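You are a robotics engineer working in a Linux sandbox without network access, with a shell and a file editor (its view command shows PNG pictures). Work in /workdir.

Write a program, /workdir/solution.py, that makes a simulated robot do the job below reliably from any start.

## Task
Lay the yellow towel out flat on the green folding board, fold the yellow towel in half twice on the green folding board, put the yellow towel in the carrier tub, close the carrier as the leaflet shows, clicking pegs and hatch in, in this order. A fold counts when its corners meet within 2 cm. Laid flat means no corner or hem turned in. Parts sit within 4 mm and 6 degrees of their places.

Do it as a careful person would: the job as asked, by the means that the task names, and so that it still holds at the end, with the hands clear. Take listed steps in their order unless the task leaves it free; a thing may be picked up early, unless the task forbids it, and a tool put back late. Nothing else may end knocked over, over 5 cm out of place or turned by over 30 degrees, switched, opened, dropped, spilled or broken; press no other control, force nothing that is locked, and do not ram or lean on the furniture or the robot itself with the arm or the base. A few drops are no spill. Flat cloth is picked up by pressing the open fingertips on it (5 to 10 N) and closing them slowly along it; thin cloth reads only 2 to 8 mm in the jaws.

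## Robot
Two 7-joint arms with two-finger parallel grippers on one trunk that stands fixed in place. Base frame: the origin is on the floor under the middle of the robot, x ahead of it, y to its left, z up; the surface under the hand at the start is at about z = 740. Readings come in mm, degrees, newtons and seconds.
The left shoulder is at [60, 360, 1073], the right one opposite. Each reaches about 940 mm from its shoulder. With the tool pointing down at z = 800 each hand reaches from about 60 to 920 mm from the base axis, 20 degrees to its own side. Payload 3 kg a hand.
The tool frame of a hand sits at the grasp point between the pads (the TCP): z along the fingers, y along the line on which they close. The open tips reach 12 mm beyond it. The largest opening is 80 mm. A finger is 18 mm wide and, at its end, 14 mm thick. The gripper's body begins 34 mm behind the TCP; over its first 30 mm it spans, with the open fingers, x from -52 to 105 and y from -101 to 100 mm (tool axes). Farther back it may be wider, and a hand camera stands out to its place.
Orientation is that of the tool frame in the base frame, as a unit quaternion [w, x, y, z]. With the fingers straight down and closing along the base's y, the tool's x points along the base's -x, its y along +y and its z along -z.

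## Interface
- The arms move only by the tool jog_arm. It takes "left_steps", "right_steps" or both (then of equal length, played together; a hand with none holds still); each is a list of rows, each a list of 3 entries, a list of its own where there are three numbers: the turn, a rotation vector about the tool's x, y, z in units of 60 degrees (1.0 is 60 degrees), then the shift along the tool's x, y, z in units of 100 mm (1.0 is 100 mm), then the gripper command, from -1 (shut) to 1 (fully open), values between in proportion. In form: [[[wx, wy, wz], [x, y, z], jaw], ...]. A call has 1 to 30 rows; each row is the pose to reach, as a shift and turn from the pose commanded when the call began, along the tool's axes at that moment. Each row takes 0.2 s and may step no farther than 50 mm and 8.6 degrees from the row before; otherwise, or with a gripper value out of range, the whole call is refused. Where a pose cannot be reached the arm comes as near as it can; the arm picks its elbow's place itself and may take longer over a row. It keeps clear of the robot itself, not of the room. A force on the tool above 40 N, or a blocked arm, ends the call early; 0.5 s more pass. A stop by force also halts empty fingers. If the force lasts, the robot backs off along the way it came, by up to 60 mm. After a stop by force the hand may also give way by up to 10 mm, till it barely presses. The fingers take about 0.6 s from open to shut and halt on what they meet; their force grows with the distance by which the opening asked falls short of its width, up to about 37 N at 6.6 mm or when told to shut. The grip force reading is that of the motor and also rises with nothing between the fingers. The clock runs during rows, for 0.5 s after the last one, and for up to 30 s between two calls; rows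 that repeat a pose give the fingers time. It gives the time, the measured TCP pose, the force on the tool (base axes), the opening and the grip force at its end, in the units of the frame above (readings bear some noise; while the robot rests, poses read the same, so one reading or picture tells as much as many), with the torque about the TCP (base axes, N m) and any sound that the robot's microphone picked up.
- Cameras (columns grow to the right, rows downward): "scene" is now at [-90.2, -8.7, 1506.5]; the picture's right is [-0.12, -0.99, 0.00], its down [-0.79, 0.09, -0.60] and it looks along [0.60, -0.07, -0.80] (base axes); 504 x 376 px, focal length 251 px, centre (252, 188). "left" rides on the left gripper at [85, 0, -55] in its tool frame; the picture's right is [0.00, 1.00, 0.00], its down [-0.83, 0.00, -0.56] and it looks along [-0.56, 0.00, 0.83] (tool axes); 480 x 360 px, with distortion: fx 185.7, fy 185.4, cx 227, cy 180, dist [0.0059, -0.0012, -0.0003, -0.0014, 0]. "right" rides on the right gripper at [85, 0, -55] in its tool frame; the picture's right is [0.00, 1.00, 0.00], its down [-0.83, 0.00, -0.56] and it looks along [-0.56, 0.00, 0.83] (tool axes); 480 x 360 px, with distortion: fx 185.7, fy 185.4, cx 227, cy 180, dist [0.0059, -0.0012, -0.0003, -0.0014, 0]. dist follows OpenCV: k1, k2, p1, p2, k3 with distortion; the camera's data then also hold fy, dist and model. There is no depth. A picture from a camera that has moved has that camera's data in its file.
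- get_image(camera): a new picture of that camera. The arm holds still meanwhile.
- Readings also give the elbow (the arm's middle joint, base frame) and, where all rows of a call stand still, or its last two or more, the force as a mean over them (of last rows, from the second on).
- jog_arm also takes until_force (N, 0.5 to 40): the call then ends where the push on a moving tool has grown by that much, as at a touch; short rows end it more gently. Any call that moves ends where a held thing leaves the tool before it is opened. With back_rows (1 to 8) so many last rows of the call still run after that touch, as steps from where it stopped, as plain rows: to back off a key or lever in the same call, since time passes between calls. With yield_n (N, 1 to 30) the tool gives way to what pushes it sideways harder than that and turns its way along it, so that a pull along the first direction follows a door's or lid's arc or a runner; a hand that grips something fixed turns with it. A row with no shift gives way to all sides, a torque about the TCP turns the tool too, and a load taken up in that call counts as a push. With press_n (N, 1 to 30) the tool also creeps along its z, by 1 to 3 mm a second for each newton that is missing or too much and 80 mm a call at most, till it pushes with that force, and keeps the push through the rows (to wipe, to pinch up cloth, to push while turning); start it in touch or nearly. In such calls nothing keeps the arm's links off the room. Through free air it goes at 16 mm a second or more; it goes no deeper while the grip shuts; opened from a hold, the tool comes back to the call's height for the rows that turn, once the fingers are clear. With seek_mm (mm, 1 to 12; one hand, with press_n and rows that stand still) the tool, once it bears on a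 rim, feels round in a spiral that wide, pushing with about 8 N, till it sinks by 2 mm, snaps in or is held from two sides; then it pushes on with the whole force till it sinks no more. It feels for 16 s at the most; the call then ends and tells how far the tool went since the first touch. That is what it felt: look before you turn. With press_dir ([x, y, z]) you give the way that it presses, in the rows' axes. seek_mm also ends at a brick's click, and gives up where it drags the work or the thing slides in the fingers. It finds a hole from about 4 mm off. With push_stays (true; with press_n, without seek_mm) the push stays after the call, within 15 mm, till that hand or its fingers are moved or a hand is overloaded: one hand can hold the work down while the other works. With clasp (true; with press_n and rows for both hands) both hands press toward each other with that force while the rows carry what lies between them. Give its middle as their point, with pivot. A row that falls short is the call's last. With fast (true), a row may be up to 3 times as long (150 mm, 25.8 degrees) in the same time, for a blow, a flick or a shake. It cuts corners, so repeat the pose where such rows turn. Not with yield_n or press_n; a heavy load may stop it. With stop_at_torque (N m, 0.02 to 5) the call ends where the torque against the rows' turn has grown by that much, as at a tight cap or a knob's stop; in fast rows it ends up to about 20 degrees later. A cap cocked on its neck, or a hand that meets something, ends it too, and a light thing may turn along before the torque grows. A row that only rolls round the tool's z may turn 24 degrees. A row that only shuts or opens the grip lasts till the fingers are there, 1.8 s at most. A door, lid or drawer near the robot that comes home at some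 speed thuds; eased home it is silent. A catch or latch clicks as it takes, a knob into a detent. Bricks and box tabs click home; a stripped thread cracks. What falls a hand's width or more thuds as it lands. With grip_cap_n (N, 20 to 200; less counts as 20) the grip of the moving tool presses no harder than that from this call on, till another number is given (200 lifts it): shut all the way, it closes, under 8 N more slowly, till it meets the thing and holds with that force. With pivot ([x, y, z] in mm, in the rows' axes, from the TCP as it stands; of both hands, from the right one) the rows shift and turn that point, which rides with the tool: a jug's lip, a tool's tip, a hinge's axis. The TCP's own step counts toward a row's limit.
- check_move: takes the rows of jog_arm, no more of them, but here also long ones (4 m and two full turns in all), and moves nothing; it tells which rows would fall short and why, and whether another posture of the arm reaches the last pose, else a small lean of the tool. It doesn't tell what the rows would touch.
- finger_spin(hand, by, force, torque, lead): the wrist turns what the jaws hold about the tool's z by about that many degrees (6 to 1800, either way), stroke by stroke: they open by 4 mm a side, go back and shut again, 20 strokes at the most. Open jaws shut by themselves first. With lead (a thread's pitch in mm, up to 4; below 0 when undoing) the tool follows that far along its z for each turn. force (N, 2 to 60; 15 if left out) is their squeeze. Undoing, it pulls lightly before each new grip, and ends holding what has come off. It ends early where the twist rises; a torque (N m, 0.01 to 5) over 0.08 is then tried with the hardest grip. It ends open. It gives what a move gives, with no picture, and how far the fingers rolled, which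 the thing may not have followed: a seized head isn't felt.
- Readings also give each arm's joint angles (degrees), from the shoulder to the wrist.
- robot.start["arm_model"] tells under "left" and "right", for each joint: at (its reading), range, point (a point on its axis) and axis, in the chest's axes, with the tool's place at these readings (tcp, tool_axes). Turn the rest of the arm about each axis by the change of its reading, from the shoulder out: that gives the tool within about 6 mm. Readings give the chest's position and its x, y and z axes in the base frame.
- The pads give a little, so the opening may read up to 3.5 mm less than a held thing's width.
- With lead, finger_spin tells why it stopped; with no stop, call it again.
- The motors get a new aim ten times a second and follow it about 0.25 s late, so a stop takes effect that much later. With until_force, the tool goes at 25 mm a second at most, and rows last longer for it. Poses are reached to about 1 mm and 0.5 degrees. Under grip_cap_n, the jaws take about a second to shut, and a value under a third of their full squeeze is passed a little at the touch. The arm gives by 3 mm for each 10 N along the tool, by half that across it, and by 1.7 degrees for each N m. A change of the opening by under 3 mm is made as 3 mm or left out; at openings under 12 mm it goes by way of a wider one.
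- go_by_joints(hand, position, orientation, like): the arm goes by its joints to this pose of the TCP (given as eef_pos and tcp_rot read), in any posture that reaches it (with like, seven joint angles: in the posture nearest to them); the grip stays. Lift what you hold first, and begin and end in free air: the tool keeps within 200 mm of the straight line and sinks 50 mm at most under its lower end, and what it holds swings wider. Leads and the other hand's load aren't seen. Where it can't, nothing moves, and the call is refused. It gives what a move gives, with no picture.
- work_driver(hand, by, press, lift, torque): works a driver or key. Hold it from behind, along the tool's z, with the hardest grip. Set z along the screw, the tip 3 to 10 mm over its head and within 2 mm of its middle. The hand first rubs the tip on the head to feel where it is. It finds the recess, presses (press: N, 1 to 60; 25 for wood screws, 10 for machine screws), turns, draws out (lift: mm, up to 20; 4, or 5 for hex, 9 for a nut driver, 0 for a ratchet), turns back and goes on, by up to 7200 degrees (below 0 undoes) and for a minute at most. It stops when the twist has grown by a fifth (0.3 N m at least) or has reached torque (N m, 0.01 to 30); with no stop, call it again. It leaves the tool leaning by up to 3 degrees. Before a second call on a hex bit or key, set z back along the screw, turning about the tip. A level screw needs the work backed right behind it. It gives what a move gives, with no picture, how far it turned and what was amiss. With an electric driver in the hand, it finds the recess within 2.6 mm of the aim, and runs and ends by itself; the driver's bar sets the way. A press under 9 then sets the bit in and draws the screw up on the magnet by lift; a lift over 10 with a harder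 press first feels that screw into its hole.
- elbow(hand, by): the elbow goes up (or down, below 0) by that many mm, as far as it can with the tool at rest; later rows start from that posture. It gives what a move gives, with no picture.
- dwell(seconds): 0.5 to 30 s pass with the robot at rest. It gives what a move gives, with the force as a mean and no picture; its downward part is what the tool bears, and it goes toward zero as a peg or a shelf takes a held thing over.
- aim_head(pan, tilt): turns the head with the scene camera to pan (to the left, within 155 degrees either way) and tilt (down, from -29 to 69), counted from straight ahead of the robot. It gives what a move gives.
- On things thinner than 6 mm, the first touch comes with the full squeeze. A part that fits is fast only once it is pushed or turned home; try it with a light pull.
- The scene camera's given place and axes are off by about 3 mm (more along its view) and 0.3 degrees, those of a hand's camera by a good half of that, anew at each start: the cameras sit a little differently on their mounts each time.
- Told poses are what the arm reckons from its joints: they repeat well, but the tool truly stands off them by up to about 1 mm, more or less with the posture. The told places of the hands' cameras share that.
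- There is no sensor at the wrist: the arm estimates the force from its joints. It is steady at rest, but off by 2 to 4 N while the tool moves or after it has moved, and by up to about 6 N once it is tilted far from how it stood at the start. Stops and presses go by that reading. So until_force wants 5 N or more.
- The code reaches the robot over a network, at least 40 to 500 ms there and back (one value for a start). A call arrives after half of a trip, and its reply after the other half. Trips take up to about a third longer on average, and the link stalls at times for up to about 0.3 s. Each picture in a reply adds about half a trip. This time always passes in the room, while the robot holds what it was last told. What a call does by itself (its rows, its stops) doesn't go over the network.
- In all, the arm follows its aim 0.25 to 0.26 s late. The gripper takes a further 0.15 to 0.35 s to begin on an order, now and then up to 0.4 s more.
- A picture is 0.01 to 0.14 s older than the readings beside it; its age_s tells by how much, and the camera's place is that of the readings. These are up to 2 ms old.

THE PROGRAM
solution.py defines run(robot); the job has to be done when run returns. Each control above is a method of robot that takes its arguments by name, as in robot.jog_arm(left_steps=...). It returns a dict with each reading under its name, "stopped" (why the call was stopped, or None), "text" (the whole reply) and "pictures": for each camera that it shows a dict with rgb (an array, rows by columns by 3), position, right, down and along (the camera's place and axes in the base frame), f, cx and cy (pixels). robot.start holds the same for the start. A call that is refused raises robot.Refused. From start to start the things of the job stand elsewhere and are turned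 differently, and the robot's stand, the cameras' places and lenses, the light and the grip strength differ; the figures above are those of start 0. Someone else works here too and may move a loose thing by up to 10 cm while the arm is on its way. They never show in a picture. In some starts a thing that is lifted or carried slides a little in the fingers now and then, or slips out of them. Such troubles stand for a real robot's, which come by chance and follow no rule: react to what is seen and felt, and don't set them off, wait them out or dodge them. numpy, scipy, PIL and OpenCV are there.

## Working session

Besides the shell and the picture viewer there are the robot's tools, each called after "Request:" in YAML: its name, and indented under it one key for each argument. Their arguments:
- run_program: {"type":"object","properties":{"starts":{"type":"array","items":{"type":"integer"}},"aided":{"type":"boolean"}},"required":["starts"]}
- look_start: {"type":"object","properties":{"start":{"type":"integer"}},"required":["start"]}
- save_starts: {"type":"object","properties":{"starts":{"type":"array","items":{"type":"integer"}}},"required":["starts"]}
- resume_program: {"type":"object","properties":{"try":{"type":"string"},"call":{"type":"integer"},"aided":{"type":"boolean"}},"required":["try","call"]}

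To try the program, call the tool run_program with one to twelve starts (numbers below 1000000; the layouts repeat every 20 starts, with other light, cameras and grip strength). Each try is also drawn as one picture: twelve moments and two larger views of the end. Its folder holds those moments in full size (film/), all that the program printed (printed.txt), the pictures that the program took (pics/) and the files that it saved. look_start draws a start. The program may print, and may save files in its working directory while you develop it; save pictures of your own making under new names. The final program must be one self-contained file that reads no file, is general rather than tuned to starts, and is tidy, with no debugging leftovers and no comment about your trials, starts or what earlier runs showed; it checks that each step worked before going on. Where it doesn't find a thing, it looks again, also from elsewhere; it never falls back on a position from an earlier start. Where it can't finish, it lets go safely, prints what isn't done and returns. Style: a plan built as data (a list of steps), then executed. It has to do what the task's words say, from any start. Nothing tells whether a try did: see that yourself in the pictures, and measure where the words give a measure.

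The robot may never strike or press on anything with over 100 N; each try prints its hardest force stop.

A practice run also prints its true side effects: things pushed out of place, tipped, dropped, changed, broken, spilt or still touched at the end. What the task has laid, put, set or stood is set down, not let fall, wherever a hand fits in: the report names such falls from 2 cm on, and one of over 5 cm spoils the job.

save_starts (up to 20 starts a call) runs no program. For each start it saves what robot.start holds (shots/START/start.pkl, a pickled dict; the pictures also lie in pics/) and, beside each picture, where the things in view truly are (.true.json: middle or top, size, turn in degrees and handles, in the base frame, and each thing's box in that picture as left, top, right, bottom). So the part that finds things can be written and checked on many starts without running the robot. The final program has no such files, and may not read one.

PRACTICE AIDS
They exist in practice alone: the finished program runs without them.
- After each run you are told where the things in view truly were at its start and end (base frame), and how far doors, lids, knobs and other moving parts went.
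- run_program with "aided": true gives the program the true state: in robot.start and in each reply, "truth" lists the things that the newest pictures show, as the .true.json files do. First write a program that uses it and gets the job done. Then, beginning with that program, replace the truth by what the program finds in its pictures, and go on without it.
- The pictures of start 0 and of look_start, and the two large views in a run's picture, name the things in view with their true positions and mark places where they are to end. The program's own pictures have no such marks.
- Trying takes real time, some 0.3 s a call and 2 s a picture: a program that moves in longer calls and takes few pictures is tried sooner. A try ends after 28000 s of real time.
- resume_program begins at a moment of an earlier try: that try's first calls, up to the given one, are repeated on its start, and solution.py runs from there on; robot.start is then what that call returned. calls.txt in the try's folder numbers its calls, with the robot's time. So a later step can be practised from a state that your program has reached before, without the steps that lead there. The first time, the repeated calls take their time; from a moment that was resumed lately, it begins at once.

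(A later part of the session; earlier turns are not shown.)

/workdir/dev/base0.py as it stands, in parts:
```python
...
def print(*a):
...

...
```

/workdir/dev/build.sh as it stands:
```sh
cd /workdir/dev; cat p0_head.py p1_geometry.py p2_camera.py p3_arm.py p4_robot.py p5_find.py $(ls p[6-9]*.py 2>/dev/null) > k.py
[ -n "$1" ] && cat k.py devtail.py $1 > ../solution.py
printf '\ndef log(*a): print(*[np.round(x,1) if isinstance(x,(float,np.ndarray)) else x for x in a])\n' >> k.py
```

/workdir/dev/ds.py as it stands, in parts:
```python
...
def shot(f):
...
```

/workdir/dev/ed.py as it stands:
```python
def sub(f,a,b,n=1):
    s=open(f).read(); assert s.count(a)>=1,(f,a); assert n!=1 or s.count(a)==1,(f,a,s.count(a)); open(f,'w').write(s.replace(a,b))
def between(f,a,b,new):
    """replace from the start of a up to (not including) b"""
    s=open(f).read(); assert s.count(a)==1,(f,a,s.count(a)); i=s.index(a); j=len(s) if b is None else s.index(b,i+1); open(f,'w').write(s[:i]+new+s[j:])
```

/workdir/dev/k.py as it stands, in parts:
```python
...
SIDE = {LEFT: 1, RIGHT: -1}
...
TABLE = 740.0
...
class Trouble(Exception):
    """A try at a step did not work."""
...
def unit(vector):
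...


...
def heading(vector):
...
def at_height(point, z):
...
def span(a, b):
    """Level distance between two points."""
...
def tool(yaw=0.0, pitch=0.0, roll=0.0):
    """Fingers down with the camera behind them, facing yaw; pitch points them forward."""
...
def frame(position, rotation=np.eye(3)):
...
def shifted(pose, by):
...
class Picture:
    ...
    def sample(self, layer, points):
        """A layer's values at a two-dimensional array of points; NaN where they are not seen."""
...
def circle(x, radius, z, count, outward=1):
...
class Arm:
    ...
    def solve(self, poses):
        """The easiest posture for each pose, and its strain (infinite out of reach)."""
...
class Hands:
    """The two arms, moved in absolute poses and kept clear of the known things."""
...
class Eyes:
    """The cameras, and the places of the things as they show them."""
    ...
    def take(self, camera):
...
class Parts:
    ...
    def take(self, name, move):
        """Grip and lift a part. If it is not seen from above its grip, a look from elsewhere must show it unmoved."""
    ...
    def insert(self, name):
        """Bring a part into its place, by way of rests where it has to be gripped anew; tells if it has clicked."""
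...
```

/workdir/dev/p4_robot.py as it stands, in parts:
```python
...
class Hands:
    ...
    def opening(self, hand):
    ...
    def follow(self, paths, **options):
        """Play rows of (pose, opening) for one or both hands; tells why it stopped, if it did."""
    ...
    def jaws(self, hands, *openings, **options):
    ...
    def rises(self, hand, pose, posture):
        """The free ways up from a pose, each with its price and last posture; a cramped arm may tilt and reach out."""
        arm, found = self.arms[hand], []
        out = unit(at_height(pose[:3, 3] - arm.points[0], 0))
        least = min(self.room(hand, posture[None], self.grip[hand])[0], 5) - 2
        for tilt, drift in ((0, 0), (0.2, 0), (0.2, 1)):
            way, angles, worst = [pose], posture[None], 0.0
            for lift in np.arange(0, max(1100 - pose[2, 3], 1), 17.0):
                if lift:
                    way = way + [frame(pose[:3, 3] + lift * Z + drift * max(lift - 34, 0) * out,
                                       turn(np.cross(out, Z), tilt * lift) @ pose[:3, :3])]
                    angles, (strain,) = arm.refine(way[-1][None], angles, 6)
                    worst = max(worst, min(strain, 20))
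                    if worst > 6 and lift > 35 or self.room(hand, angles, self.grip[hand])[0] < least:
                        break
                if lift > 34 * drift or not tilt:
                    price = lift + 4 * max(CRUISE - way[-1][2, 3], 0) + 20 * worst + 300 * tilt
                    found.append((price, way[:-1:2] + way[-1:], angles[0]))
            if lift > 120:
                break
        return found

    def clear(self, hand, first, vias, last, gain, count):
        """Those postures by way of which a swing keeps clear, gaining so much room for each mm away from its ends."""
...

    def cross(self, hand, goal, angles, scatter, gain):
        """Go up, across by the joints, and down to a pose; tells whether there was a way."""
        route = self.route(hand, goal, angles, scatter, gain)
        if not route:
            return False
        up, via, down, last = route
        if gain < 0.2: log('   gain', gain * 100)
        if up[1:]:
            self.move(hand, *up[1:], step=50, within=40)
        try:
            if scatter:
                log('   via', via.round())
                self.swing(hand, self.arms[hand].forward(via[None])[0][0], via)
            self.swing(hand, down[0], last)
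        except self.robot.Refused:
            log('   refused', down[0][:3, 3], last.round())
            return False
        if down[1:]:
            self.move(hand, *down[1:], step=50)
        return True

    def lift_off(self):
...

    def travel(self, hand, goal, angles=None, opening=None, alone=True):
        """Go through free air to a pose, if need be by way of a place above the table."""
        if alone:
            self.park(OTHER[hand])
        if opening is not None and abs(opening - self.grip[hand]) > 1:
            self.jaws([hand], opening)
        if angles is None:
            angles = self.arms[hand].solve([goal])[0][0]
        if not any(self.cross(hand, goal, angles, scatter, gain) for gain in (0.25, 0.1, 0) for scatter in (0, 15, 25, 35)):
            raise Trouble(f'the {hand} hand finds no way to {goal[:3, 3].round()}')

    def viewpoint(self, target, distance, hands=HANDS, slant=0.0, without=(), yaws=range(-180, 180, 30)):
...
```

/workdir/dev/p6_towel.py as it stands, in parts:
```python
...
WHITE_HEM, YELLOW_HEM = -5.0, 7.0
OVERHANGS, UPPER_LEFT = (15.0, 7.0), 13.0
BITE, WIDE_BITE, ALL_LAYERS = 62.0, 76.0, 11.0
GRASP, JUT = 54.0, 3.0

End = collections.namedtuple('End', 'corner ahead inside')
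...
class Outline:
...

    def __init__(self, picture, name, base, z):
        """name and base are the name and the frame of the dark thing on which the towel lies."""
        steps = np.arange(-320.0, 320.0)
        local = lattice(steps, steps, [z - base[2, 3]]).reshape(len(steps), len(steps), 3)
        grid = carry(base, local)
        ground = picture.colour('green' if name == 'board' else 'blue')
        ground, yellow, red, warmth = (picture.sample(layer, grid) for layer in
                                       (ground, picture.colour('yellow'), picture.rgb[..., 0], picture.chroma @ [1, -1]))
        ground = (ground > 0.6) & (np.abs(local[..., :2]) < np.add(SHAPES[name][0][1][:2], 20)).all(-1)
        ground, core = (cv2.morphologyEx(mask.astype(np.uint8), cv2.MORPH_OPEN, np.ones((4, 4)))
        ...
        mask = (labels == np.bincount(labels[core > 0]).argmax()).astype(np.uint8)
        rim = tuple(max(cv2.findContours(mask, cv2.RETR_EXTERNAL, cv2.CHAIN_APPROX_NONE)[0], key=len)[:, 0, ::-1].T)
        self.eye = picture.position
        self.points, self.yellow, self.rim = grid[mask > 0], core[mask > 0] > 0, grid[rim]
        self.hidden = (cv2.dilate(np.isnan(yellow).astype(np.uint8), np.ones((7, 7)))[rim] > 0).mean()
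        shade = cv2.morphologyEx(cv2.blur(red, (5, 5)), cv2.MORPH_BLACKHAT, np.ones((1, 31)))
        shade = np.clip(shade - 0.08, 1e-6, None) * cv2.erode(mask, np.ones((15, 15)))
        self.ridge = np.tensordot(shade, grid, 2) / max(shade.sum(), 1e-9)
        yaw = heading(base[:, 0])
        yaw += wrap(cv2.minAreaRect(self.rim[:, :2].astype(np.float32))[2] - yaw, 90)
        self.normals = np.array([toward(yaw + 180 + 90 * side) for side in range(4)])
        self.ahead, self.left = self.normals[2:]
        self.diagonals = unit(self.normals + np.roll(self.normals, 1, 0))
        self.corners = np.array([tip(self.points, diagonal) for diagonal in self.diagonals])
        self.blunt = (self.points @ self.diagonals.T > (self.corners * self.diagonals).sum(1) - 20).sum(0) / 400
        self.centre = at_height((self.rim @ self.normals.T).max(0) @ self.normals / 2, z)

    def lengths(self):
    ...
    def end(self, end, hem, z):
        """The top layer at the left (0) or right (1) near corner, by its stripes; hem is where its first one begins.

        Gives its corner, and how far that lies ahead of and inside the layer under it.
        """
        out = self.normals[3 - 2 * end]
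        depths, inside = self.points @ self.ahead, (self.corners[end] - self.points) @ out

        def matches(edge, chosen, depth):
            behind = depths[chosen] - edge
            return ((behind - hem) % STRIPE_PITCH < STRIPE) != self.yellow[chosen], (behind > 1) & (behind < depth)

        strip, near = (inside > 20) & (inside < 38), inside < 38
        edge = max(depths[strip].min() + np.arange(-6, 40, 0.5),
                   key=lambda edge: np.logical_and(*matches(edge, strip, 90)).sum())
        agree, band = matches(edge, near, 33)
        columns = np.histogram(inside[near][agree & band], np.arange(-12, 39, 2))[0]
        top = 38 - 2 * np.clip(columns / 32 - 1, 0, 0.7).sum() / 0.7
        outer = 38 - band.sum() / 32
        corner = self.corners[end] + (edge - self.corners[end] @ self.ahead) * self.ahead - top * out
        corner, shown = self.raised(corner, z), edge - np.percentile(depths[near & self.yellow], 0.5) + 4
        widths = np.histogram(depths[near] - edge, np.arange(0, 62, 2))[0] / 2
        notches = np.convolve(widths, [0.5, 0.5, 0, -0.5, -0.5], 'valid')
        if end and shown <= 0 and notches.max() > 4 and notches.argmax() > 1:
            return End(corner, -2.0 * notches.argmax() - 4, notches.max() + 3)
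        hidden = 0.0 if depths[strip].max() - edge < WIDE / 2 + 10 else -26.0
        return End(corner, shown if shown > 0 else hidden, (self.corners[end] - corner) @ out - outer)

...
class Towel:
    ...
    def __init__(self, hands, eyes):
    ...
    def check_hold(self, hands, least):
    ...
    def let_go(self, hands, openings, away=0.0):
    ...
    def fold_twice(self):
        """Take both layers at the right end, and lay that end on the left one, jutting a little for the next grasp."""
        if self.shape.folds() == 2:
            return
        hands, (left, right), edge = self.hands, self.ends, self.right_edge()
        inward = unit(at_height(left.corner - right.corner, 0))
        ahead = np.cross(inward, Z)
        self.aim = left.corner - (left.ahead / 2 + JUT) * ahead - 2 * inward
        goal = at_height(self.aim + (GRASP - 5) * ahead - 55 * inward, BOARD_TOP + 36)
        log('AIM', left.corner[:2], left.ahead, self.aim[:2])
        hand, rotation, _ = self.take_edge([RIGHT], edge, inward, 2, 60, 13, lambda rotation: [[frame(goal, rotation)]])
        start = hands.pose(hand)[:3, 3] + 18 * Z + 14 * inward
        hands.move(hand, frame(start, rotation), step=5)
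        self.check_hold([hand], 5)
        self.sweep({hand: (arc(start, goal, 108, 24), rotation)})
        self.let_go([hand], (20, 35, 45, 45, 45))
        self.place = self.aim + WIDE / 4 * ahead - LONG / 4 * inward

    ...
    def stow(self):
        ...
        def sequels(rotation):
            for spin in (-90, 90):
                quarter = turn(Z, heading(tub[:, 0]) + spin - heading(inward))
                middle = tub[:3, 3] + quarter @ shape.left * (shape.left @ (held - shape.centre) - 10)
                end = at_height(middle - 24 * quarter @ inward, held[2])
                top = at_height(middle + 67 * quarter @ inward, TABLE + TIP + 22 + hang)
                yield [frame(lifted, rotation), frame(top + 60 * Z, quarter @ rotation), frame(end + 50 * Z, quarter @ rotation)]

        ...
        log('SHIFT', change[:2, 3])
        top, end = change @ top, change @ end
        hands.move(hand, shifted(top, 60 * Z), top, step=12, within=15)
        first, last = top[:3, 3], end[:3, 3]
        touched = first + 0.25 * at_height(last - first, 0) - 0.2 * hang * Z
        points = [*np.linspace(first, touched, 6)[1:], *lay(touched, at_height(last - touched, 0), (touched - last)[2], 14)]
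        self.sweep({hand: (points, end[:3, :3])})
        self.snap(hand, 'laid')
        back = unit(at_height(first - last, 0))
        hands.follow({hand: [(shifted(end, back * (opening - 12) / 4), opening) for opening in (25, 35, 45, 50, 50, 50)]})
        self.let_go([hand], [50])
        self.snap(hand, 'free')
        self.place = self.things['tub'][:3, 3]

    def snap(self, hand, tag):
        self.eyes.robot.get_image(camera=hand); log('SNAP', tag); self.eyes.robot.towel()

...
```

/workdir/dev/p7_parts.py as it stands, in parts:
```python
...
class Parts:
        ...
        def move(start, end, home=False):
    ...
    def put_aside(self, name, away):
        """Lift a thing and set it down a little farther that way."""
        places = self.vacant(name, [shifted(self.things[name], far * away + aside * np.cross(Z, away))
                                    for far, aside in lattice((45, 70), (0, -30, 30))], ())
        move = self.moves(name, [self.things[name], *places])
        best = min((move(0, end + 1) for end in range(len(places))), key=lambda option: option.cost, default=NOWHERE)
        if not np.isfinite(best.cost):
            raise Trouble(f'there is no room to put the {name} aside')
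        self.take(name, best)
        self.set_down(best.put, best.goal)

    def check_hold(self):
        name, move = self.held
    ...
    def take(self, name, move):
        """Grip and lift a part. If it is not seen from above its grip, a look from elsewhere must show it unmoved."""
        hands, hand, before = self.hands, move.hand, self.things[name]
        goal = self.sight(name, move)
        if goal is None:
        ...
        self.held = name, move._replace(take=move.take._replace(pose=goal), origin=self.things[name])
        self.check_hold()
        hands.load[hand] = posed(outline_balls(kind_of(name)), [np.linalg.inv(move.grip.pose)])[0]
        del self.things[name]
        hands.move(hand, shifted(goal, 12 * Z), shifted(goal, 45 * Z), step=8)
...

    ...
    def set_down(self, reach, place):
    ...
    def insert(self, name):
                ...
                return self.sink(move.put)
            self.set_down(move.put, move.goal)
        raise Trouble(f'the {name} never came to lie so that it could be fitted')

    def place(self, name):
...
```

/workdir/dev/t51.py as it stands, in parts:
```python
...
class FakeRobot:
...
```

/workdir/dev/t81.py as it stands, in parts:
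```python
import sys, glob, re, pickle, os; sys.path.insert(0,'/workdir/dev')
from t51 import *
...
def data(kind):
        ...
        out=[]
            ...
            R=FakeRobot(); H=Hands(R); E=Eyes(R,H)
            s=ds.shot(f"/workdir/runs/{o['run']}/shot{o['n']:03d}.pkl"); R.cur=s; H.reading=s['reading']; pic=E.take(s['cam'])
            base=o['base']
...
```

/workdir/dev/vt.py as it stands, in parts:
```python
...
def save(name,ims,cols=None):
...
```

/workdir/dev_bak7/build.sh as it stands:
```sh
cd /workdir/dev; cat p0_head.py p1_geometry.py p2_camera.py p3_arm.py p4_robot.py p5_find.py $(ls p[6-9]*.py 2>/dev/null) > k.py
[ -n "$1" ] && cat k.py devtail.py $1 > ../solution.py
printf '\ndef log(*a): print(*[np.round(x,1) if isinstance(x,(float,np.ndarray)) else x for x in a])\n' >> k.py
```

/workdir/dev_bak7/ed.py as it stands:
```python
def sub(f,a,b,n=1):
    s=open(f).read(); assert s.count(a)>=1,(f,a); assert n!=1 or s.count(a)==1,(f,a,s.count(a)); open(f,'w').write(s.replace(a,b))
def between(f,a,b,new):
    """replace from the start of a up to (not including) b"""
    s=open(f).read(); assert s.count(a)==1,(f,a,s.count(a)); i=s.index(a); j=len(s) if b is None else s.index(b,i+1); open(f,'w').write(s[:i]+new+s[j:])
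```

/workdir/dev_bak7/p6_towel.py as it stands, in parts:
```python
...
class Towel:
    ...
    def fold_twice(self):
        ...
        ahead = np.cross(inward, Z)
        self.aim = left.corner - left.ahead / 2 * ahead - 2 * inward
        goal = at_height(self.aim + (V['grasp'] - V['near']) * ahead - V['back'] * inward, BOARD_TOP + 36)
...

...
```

```bash
cd /workdir/dev; cat > /tmp/e.py <<'EOF'
from ed import *
f='p6_towel.py'
sub(f,"GRASP, JUT = 54.0, 3.0\n","GRASP = 54.0\n")
sub(f,"(left.ahead / 2 + JUT) * ahead","left.ahead / 2 * ahead")
sub(f,", jutting a little for the next grasp.",".")
sub(f,'''    def __init__(self, picture, name, base, z):
        """name and base are the name and the frame of the dark thing on which the towel lies."""''','''    def __init__(self, picture, name, base, z, spin=0):
        """name and base are the name and the frame of the dark thing on which the towel lies, turned by spin."""''')
sub(f,"yaw = heading(base[:, 0])\n","yaw = heading(base[:, 0]) + spin\n")
sub(f,'''        top = 38 - 2 * np.clip(columns / 32 - 1, 0, 0.7).sum() / 0.7
''','''        top = 38 - 2 * np.interp(columns / 64, (0.7 if hem == YELLOW_HEM else 0.5, 0.85), (0, 1)).sum()
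''')
EOF
PYTHONPATH=. python3 /tmp/e.py; sh build.sh; cat > t85.py <<'EOF'
import sys; sys.path.insert(0,'/workdir/dev')
from t81 import *
for o,sh in data('tub'):
    C=o['C']; e=sh.end(0,YELLOW_HEM,TABLE+26)
    rel=lambda i:((C[i]-C[0])@np.array([sh.ahead,sh.left]).T).round().astype(int).tolist()
    print(o['run'].replace('_start',':'),'rel.BR: TR',rel(3),'TL',rel(2),'BL',rel(1),'est',round(e.ahead),round(e.inside),'err',((e.corner-C[0])@np.array([sh.ahead,sh.left]).T).round().astype(int).tolist(),sh.lengths().round().astype(int))
EOF
python3 t85.py | sort -t'[' -k4 | cut -c1-130
```

```text
049:117 rel.BR: TR [-5, 9] TL [-5, 4] BL [-1, -1] est 7 6 err [3, 1] [153 115 176 141]
061:130 rel.BR: TR [-6, 9] TL [-2, 9] BL [-1, 2] est 8 7 err [4, -3] [155 115 168 131]
052:109 rel.BR: TR [6, 16] TL [-12, -4] BL [-10, -12] est 5 11 err [1, -4] [159 106 169 124]
061:139 rel.BR: TR [-7, -2] TL [-6, 2] BL [-10, -14] est 4 7 err [-4, -6] [114 127 166 122]
045:82 rel.BR: TR [-4, 7] TL [-17, 8] BL [-12, 0] est 5 6 err [1, 0] [145 128 159 134]
060:122 rel.BR: TR [-12, 4] TL [-14, 2] BL [-14, -6] est 8 5 err [3, -3] [143 138 165 131]
060:106 rel.BR: TR [-8, -1] TL [-13, -2] BL [-15, -18] est 3 6 err [-6, -5] [121 118 180 122]
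061:123 rel.BR: TR [-3, -2] TL [-6, -8] BL [-16, -24] est 10 14 err [2, -8] [162  90 177 128]
052:105 rel.BR: TR [-9, -7] TL [-23, -23] BL [-17, -39] est 0 41 err [-1, -41] [107 121 160 128]
052:106 rel.BR: TR [-12, -2] TL [-23, -5] BL [-19, -16] est 7 6 err [0, -5] [130 133 185 143]
060:111 rel.BR: TR [-7, -6] TL [-1, 5] BL [-2, -14] est 5 3 err [3, -2] [144 125 174 133]
061:128 rel.BR: TR [-5, 1] TL [-3, 3] BL [-2, -7] est 8 8 err [4, -7] [139 141 170 128]
060:103 rel.BR: TR [2, 7] TL [6, 6] BL [-2, -8] est 6 5 err [3, -3] [146 127 155 129]
060:105 rel.BR: TR [-11, 11] TL [-24, -1] BL [-20, -7] est 6 18 err [-6, -12] [168 108 165 134]
061:124 rel.BR: TR [-16, 3] TL [-22, -4] BL [-26, -16] est 6 4 err [0, -4] [127 136 165 129]
052:94 rel.BR: TR [0, 2] TL [-3, -9] BL [-3, -20] est 5 5 err [1, -2] [127 131 167 127]
060:107 rel.BR: TR [-5, 11] TL [-3, 6] BL [-3, -4] est 9 20 err [2, -9] [154 137 186 148]
060:115 rel.BR: TR [-4, -2] TL [-3, -1] BL [-4, -12] est 7 6 err [0, -3] [140 134 178 137]
052:107 rel.BR: TR [-5, -8] TL [-6, -6] BL [-4, -19] est 8 9 err [1, -7] [144 127 187 139]
045:101 rel.BR: TR [-3, 11] TL [-9, 28] BL [-4, 22] est 2 26 err [-3, 0] [162 131 179 128]
052:103 rel.BR: TR [-5, -3] TL [-4, 4] BL [-5, -18] est 7 7 err [3, -5] [154 111 167 130]
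060:101 rel.BR: TR [-6, 3] TL [-2, 13] BL [-5, -1] est 7 10 err [1, -2] [139 141 164 131]
060:109 rel.BR: TR [-8, 7] TL [-2, 3] BL [-5, -8] est 7 5 err [4, -4] [136 118 175 136]
049:116 rel.BR: TR [-3, 7] TL [-9, 9] BL [-5, 3] est 6 6 err [2, -2] [144 125 177 141]
049:111 rel.BR: TR [4, 20] TL [-16, 3] BL [-6, -2] est 3 14 err [-1, 0] [154 122 163 144]
049:119 rel.BR: TR [0, 10] TL [-14, 7] BL [-6, 5] est 5 5 err [2, -3] [147 128 169 132]
049:108 rel.BR: TR [-9, 7] TL [-16, 1] BL [-9, -2] est 7 4 err [2, 1] [136 137 169 133]
052:101 rel.BR: TR [-4, -5] TL [-9, 7] BL [-9, -5] est 6 4 err [0, -1] [150 121 157 132]
052:122 rel.BR: TR [-11, 4] TL [-8, -2] BL [-9, -9] est 8 6 err [3, -5] [140 136 170 133]
052:111 rel.BR: TR [0, -3] TL [8, 10] BL [0, -15] est 3 10 err [2, -7] [122 127 181 132]
060:97 rel.BR: TR [-2, 9] TL [4, 5] BL [0, -5] est 4 5 err [3, 0] [157 104 169 128]
061:126 rel.BR: TR [-1, 4] TL [-1, -2] BL [1, -11] est 7 6 err [0, -3] [143 134 171 133]
061:129 rel.BR: TR [-2, 7] TL [-4, 1] BL [1, -6] est 8 11 err [5, -4] [135 136 173 128]
060:94 rel.BR: TR [-3, 9] TL [-1, 4] BL [1, -7] est 6 7 err [2, -2] [150 133 170 130]
049:118 rel.BR: TR [0, 8] TL [-1, 5] BL [1, 3] est 5 5 err [-1, -3] [146 128 169 129]
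061:136 rel.BR: TR [-1, 5] TL [6, 5] BL [12, -4] est 11 31 err [11, -21] [133 124 168 158]
045:97 rel.BR: TR [8, 20] TL [1, 12] BL [12, 12] est 6 16 err [6, 1] [151 134 152 139]
049:100 rel.BR: TR [4, 11] TL [9, 17] BL [12, 8] est 6 19 err [1, -8] [139 117 162 129]
045:94 rel.BR: TR [6, 17] TL [4, 12] BL [16, 11] est 3 16 err [1, 0] [155 134 168 124]
061:138 rel.BR: TR [-4, 4] TL [6, 22] BL [2, 12] est 5 10 err [0, -1] [152 109 160 135]
049:115 rel.BR: TR [-2, 11] TL [-3, 19] BL [2, 18] est 6 16 err [-1, 3] [167 130 153 142]
049:127 rel.BR: TR [1, 11] TL [-8, 7] BL [2, 4] est 3 8 err [2, -1] [159  96 157 128]
045:110 rel.BR: TR [-1, 10] TL [-6, 6] BL [2, 5] est 6 6 err [3, 2] [141 133 167 128]
052:100 rel.BR: TR [-1, 0] TL [-16, -2] BL [23, -15] est 5 6 err [0, -5] [176  90 182 136]
061:133 rel.BR: TR [-2, 9] TL [-6, 2] BL [29, -16] est 5 8 err [-3, 1] [154 124 172 124]
045:104 rel.BR: TR [1, 10] TL [-9, 9] BL [3, 2] est 1 19 err [-2, -10] [163  99 169 133]
045:105 rel.BR: TR [5, 11] TL [-6, 8] BL [3, 2] est 4 26 err [-8, -20] [172 111 152 131]
045:103 rel.BR: TR [-1, 13] TL [-7, 3] BL [3, 2] est 5 11 err [2, -1] [147 127 183 131]
060:100 rel.BR: TR [4, 10] TL [9, 13] BL [4, 2] est 3 7 err [-3, 0] [150 124 147 129]
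045:98 rel.BR: TR [2, 13] TL [-7, 1] BL [4, 2] est 5 12 err [0, -1] [132 139 182 134]
061:152 rel.BR: TR [2, 8] TL [6, 8] BL [4, 2] est 7 10 err [4, -7] [139 127 165 131]
045:106 rel.BR: TR [1, 12] TL [-7, 7] BL [4, 7] est 7 9 err [1, -1] [146 125 188 143]
049:122 rel.BR: TR [0, 10] TL [5, 17] BL [6, 13] est 7 13 err [3, -2] [151 130 159 133]
049:113 rel.BR: TR [3, 13] TL [-5, 7] BL [6, 6] est 7 11 err [3, -2] [154 118 173 128]
052:97 rel.BR: TR [8, 20] TL [3, 10] BL [6, 7] est 2 14 err [2, -1] [167 121 164 121]
045:92 rel.BR: TR [2, 13] TL [-2, 9] BL [7, 6] est 5 11 err [0, 0] [163 125 170 149]
061:125 rel.BR: TR [6, 12] TL [16, 8] BL [8, -3] est 5 10 err [-2, -2] [166 126 169 125]
```

```bash
cd /workdir/dev; cat > t86.py <<'EOF'
import sys; sys.path.insert(0,'/workdir/dev')
from t81 import *
import vt
ims=[]
for o,sh in data('tub'):
    if o['run'] not in ('061_start124','060_start106','060_start105','061_start139'): continue
    R=FakeRobot(); H=Hands(R); E=Eyes(R,H)
    s=ds.shot(f"/workdir/runs/{o['run']}/shot{o['n']:03d}.pkl"); R.cur=s; H.reading=s['reading']; pic=E.take(s['cam'])
    st=np.arange(110,-110,-0.5); g=sh.centre+st[:,None,None]*sh.ahead+st[None,:,None]*sh.left
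    im=np.nan_to_num(np.dstack([pic.sample(pic.rgb[...,i].astype(np.float32),g) for i in range(3)]))
    im=(im*255/np.percentile(im,99.5)).clip(0,255).astype(np.uint8).copy()
    px=lambda p:(int(round((110-(p-sh.centre)@sh.left)*2)),int(round((110-(p-sh.centre)@sh.ahead)*2)))
    for p in sh.rim: cv2.circle(im,px(p),0,(255,0,0),-1)
    for c,col in zip(o['C'],((255,0,0),(0,0,255),(0,255,255),(255,0,255))):
        q=sh.eye+(c-sh.eye)*(sh.centre[2]-sh.eye[2])/(c[2]-sh.eye[2]); cv2.circle(im,px(q),3,col,1)
    cv2.putText(im,o['run'],(4,16),0,0.55,(255,0,0),2); ims.append(im)
vt.save('a',ims,4)
EOF
python3 t86.py
```

```text
(no output)
```

View /workdir/v/a.png

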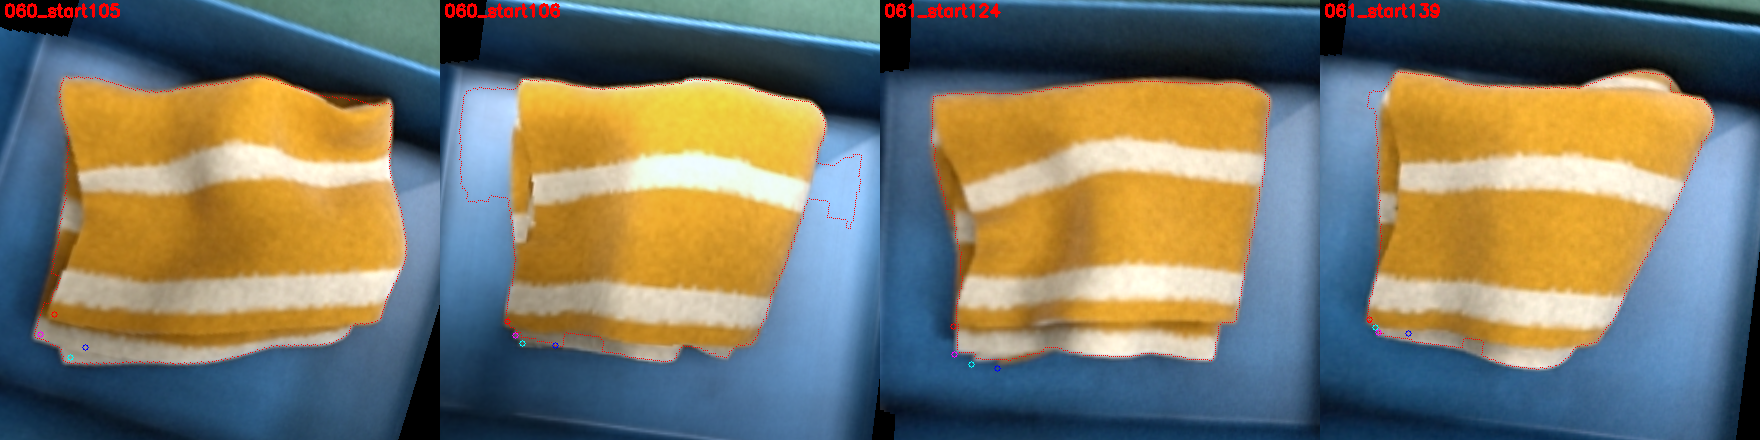

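```bash
cd /workdir/dev; cat > /tmp/e.py <<'EOF'
from ed import *
f='p6_towel.py'
sub(f,"BITE, WIDE_BITE, ALL_LAYERS = 62.0, 76.0, 11.0","BITE, WIDE_BITE, ALL_LAYERS = 64.0, 76.0, 10.5")
sub(f,"end = at_height(middle - 24 * quarter @ inward, held[2])","end = at_height(middle - 21 * quarter @ inward, held[2])")
sub(f,"top = at_height(middle + 67 * quarter @ inward,","top = at_height(middle + 69 * quarter @ inward,")
sub(f,'''        back = unit(at_height(first - last, 0))
        hands.follow({hand: [(shifted(end, back * (opening - 12) / 4), opening) for opening in (25, 35, 45, 50, 50, 50)]})
        self.let_go([hand], [50])
''','''        self.open_pinning(hand, unit(at_height(last - first, 0)))
''')
sub(f,'''    def snap(self''','''    def open_pinning(self, hand, out):
        """Open the jaws with the inner finger holding the stack down, so that the gathered edges fall outward."""
        hands = self.hands
        hands.jaws([hand], *[0] * 6, press_n=5)
        pose, shut = hands.pose(hand), hands.opening(hand)
        openings = [*np.linspace(shut + 4, 46, 8), 46, 46, 46]
        hands.follow({hand: [(shifted(pose, out * (opening - shut) / 2), opening) for opening in openings]}, press_n=5)
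        self.let_go([hand], [46])

    def snap(self''')
f='p4_robot.py'
sub(f,'''        if up[1:]:
            self.move(hand, *up[1:], step=50, within=40)
''','''        self.climb(hand, up, within=40)
''')
sub(f,'''        if down[1:]:
            self.move(hand, *down[1:], step=50)
        return True
''','''        self.climb(hand, down)
        return True
''')
sub(f,'''    def cross(self''','''    def climb(self, hand, way, **options):
        """Go up or down a way; slowly where it bends, as a quick arm cuts corners."""
        if way[1:]:
            self.move(hand, *way[1:], step=50 if span(way[0][:3, 3], way[-1][:3, 3]) < 1 else 12, **options)

    def cross(self''')
sub(f,'''        if not any(self.cross(hand, goal, angles, scatter, gain) for gain in (0.25, 0.1, 0) for scatter in (0, 15, 25, 35)):
            raise Trouble(f'the {hand} hand finds no way to {goal[:3, 3].round()}')
''','''        high = frame([560, 360 * SIDE[hand], 1120], tool(0))
        if not (self.reach(hand, goal, angles, (0.25, 0.1))
                or self.reach(hand, high, self.arms[hand].solve([high])[0][0]) and self.reach(hand, goal, angles)):
            raise Trouble(f'the {hand} hand finds no way to {goal[:3, 3].round()}')
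''')
sub(f,'''    def travel(self''','''    def reach(self, hand, goal, angles, gains=(0.25, 0.1, 0)):
        """Cross to a pose by the roomiest way that is found; tells whether there was one."""
        return any(self.cross(hand, goal, angles, scatter, gain) for gain in gains for scatter in (0, 15, 25, 35))

    def travel(self''')
sub(f,"for tilt, drift in ((0, 0), (0.2, 0), (0.2, 1)):","for tilt, bend in ((0, np.inf), (0.2, np.inf), (0.2, 51), (0.2, 34)):")
sub(f,"drift * max(lift - 34, 0) * out","max(lift - bend, 0) * out")
sub(f,"if lift > 34 * drift or not tilt:","if lift > np.nan_to_num(bend, posinf=0) or not tilt:")
sub(f,"+ 20 * worst + 300 * tilt","+ 20 * worst + 300 * tilt + 1000 / bend")
f='p7_parts.py'
sub(f,'''        self.check_hold()
        self.missed[name].clear()
''','''        self.check_hold()
''')
sub(f,'''            self.set_down(move.put, move.goal)
        raise''','''            self.set_down(move.put, move.goal)
            self.missed[name].clear()
        raise''')
sub(f,'''        self.set_down(best.put, best.goal)
''','''        self.set_down(best.put, best.goal)
        self.missed[name].clear()
''')
EOF
PYTHONPATH=. python3 /tmp/e.py; sed -n '/def rises/,/return found/p' p4_robot.py; grep -c gain ../runs/061*/log.txt ../runs/049*/log.txt | grep -v ':0'; grep -h '  gain' ../runs/061*/log.txt ../runs/049*/log.txt ../runs/045*/log.txt | sort | uniq -c
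```

```text
    def rises(self, hand, pose, posture):
        """The free ways up from a pose, each with its price and last posture; a cramped arm may tilt and reach out."""
        arm, found = self.arms[hand], []
        out = unit(at_height(pose[:3, 3] - arm.points[0], 0))
        least = min(self.room(hand, posture[None], self.grip[hand])[0], 5) - 2
        for tilt, bend in ((0, np.inf), (0.2, np.inf), (0.2, 51), (0.2, 34)):
            way, angles, worst = [pose], posture[None], 0.0
            for lift in np.arange(0, max(1100 - pose[2, 3], 1), 17.0):
                if lift:
                    way = way + [frame(pose[:3, 3] + lift * Z + max(lift - bend, 0) * out,
                                       turn(np.cross(out, Z), tilt * lift) @ pose[:3, :3])]
                    angles, (strain,) = arm.refine(way[-1][None], angles, 6)
                    worst = max(worst, min(strain, 20))
                    if worst > 6 and lift > 35 or self.room(hand, angles, self.grip[hand])[0] < least:
                        break
                if lift > np.nan_to_num(bend, posinf=0) or not tilt:
                    price = lift + 4 * max(CRUISE - way[-1][2, 3], 0) + 20 * worst + 300 * tilt + 1000 / bend
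                    found.append((price, way[:-1:2] + way[-1:], angles[0]))
            if lift > 120:
                break
        return found
../runs/061_start123/log.txt:2
../runs/061_start124/log.txt:1
../runs/061_start125/log.txt:2
../runs/061_start126/log.txt:1
../runs/061_start128/log.txt:1
../runs/061_start129/log.txt:1
../runs/061_start130/log.txt:1
../runs/061_start133/log.txt:3
../runs/061_start136/log.txt:1
../runs/061_start138/log.txt:1
../runs/061_start139/log.txt:1
../runs/061_start152/log.txt:1
../runs/049_start100/log.txt:1
../runs/049_start108/log.txt:1
../runs/049_start111/log.txt:1
../runs/049_start113/log.txt:1
../runs/049_start115/log.txt:1
../runs/049_start116/log.txt:1
../runs/049_start117/log.txt:2
../runs/049_start118/log.txt:2
../runs/049_start119/log.txt:1
../runs/049_start122/log.txt:1
../runs/049_start127/log.txt:1
      2    gain 0
```

```bash
cd /workdir/dev; ls; wc -l p*.py; cat build.sh; cat d6.py; cat devtail.py
```

```text
base0.py
build.sh
d1.py
d10.py
d11.py
d12.py
d13.py
d2.py
d3.py
d4.py
d5.py
d6.py
d7.py
d8.py
d9.py
devtail.py
ds.py
dv.py
e1.py
e2.py
e3.py
e4.py
e5.py
e6.py
e7.py
e8.py
e9.py
ed.py
f2.sh
k.py
last.sh
lg.sh
m1.py
m2.py
m3.py
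mont.py
old_p6.txt
old_p6_crease.txt
old_p6_straddle.txt
old_stow.txt
p0_head.py
p1_geometry.py
p2_camera.py
p3_arm.py
p4_robot.py
p5_find.py
p6_towel.py
p7_parts.py
p8_plan.py
sec.sh
st.sh
st2.sh
sv.py
t1.py
t10.py
t11.py
t12.py
t13.py
t14.py
t15.py
t16.py
t17.py
t18.py
t19.py
t2.py
t20.py
t21.py
t22.py
t23.py
t24.py
t25.py
t26.py
t27.py
t28.py
t29.py
t3.py
t30.py
t31.py
t32.py
t33.py
t34.py
t35.py
t36.py
t37.py
t38.py
t39.py
t4.py
t40.py
t41.py
t42.py
t43.py
t44.py
t45.py
t46.py
t47.py
t48.py
t5.py
t50.py
t51.py
t52.py
t53.py
t54.py
t55.py
t56.py
t57.py
t58.py
t59.py
t6.py
t60.py
t61.py
t62.py
t63.py
t64.py
t65.py
t66.py
t67.py
t68.py
t69.py
t7.py
t70.py
t71.py
t72.py
t73.py
t74.py
t75.py
t76.py
t77.py
t8.py
t80.py
t81.py
t82.py
t83.py
t84.py
t85.py
t86.py
t9.py
tl.sh
v1.py
var.sh
vt.py
zv.py
    76 p0_head.py
    85 p1_geometry.py
   219 p2_camera.py
   128 p3_arm.py
   263 p4_robot.py
   278 p5_find.py
   526 p6_towel.py
   372 p7_parts.py
    85 p8_plan.py
  2032 total
cd /workdir/dev; cat p0_head.py p1_geometry.py p2_camera.py p3_arm.py p4_robot.py p5_find.py $(ls p[6-9]*.py 2>/dev/null) > k.py
[ -n "$1" ] && cat k.py devtail.py $1 > ../solution.py
printf '\ndef log(*a): print(*[np.round(x,1) if isinstance(x,(float,np.ndarray)) else x for x in a])\n' >> k.py
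def run(robot):
    robot = Spy(robot); job = Job(robot)
    left = job.execute(PLAN)
    if left and len(left) > 6:
        log('NOT DONE', left[0].words); left = job.execute(PLAN[-6:])
    log('END', robot.n, robot.last['time'], [s.words for s in left])
    print(len(left), 'steps left')


# ================================================================ development only
import pickle, time, traceback, builtins
def log(*a):
    with open('log.txt', 'a') as f:
        f.write(' '.join(np.array2string(x, precision=1, suppress_small=True, max_line_width=300, separator=',').replace(' ', '').replace('\n', '') if isinstance(x, np.ndarray) else f'{x:.1f}' if isinstance(x, float) else str(x) for x in a) + '\n')
class Spy:
    def __init__(s, robot):
        s.r, s.start, s.Refused, s.n, s.last, s.truth = robot, robot.start, robot.Refused, 0, robot.start, robot.start.get('truth')
    def __getattr__(s, name):
        def call(**kw):
            s.n += 1
            try:
                r = getattr(s.r, name)(**kw)
            except s.Refused as e:
                log(f'#{s.n}', name, 'REFUSED', str(e)[:200], np.round(kw.get('like', 0)).astype(int)); raise
            if name == 'get_image':
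                if 'truth' in r: s.truth = r['truth']
                p = dict(r['pictures'][kw['camera']]); p['rgb'] = cv2.imencode('.png', p['rgb'])[1]
                pickle.dump(dict(cam=kw['camera'], pic=p, truth=r.get('truth'), reading={k: v for k, v in s.last.items() if k not in ('pictures', 'truth', 'text')}), open(f'shot{s.n:03d}.pkl', 'wb'))
                log(f'#{s.n} picture', kw['camera'])
            elif 'time' in r:
                s.last = r
                hs = [kw['hand']] if 'hand' in kw else [h for h in HANDS if h + '_steps' in kw]
                extra = {k: v for k, v in kw.items() if k not in ('left_steps', 'right_steps', 'hand', 'position', 'orientation', 'like')}
                for h in hs:
                    log(f'#{s.n} t{r["time"]:.0f}', name[:3], h[0], np.array(r[h + '_eef_pos']), 'F', np.array(r[h + '_contact_force']).round().astype(int), 'op', r[h + '_opening'], 'g', round(r[h + '_gripper_force']), 'J', np.round(r[h + '_joint angles']).astype(int), ('like %s' % np.round(kw['like']).astype(int).tolist()) if 'like' in kw and np.abs(np.array(kw['like']) - r[h + '_joint angles']).max() > 8 else '', extra or '')
                for l in r['text'].split('\n'):
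                    if not l.startswith(('left_', 'right_', 'chest', 'head', 'time', 'left joints', 'right joints', 'truth', 'stops so far')): log('    |', l[:260])
            return r
        return call
    def true(s, name):
        t = [x for x in s.truth or [] if x['name'] == name]
        t = [x for x in t if 'centre' in x] or [dict(x, centre=x['top']) for x in t]
        return t or [x for x in s.start.get('truth') or [] if x['name'] == name and 'centre' in x]
    def towel(s):
        t = [x for x in s.truth or [] if x['name'] == 'yellow towel' and 'own_corners' in x]
        if t:
            C = np.array(t[0]['own_corners']); d = lambda i, j: round(float(np.linalg.norm((C[i] - C[j])[:2])), 1)
            g = max(d(i, j) for i in range(4) for j in range(4)); I = lambda v: v.round().astype(int)
            if g < 80: log('   TRUE4 BL', I(C[1]), 'TL', I(C[2] - C[1]), 'TR', I(C[3] - C[1]), 'BR', I(C[0] - C[1]), 'GAP', g)
            elif d(1, 2) < 80: log('   TRUE2 B', I(C[[1, 0], :2]), 'T-B', I((C[[2, 3]] - C[[1, 0]])[:, :2]))
            else: log('   TRUE1', I(C[[2, 3, 0, 1], :2]), 'z', C[2, 2], t[0]['top_z'], t[0]['lies_open'] * 100)
MODEL = {'left': {'at': [4.62, 5.75, 3.71, 122.81, -0.43, 51.37, 8.68], 'range': [[-164.0, 164.0], [-99.0, 99.0], [-164.0, 164.0], [6.0, 174.0], [-164.0, 164.0], [-33.0, 179.0], [-209.0, 119.0]], 'point': [[60.0, 360.0, 0.0], [60.0, 360.0, 0.0], [91.6, 357.4, 314.4], [172.8, 345.5, 306.2], [520.6, 293.5, 131.4], [520.6, 293.5, 131.4], [607.8, 280.3, 24.5]], 'axis': [[0.0, 0.0, -1.0], [0.0806, 0.9967, 0.0], [-0.0999, 0.0081, -0.995], [0.1447, 0.9895, -0.0065], [-0.7732, 0.1172, 0.6232], [0.1494, 0.9888, -0.0006], [-0.0013, 0.0008, 1.0]], 'slides': [False, False, False, False, False, False, False], 'tcp': [607.9, 280.2, -75.5], 'tool_axes':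 [[-1.0, -0.0015, -0.0013], [-0.0015, 1.0, -0.0008], [0.0013, -0.0008, -1.0]]}, 'right': {'at': [15.6, 4.52, 5.15, 116.25, -0.47, 59.26, 20.98], 'range': [[-164.0, 164.0], [-99.0, 99.0], [-164.0, 164.0], [6.0, 174.0], [-164.0, 164.0], [-33.0, 179.0], [-209.0, 119.0]], 'point': [[60.0, -360.0, 0.0], [60.0, -360.0, 0.0], [84.0, -353.3, 315.0], [160.9, -324.1, 308.6], [508.6, -191.5, 183.1], [508.6, -191.5, 183.1], [590.8, -160.0, 76.1]], 'axis': [[0.0, 0.0, 1.0], [-0.2689, 0.9632, 0.0], [0.0758, 0.0212, 0.9969], [-0.3541, 0.9352, 0.0071], [0.8025, 0.3077, -0.5113], [-0.358, 0.9337, 0.0], [-0.0001, -0.0001, -1.0]], 'slides': [False, False, False, False, False, False, False], 'tcp': [590.8, -160.0, -23.9], 'tool_axes': [[-1.0, 0.0, 0.0001], [0.0, 1.0, -0.0001], [-0.0001, -0.0001, -1.0]]}}
def resumed(robot):
    """Hands etc. for a resumed try; things from the truth."""
    robot = Spy(robot)
    r = robot.dwell(seconds=0.5); robot.start = dict(r, arm_model=MODEL)
    H = Hands(robot); E = Eyes(robot, H)
    for h in HANDS: H.grip[h] = min(80, max(0, round(H.opening(h))))
    return robot, H, E, Towel(H, E), Parts(H, E)
NAMES = {'cover': 'carrier cover', 'tub': 'carrier tub', 'peg': 'cover peg', 'hatch': 'feeding hatch', 'bottle': 'drinking bottle'}
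def report(robot, H, *names):
    for n in names:
        log('   TRUE', n, *[np.round(t['centre']).astype(int) for t in robot.true(NAMES[kind_of(n)])])
```

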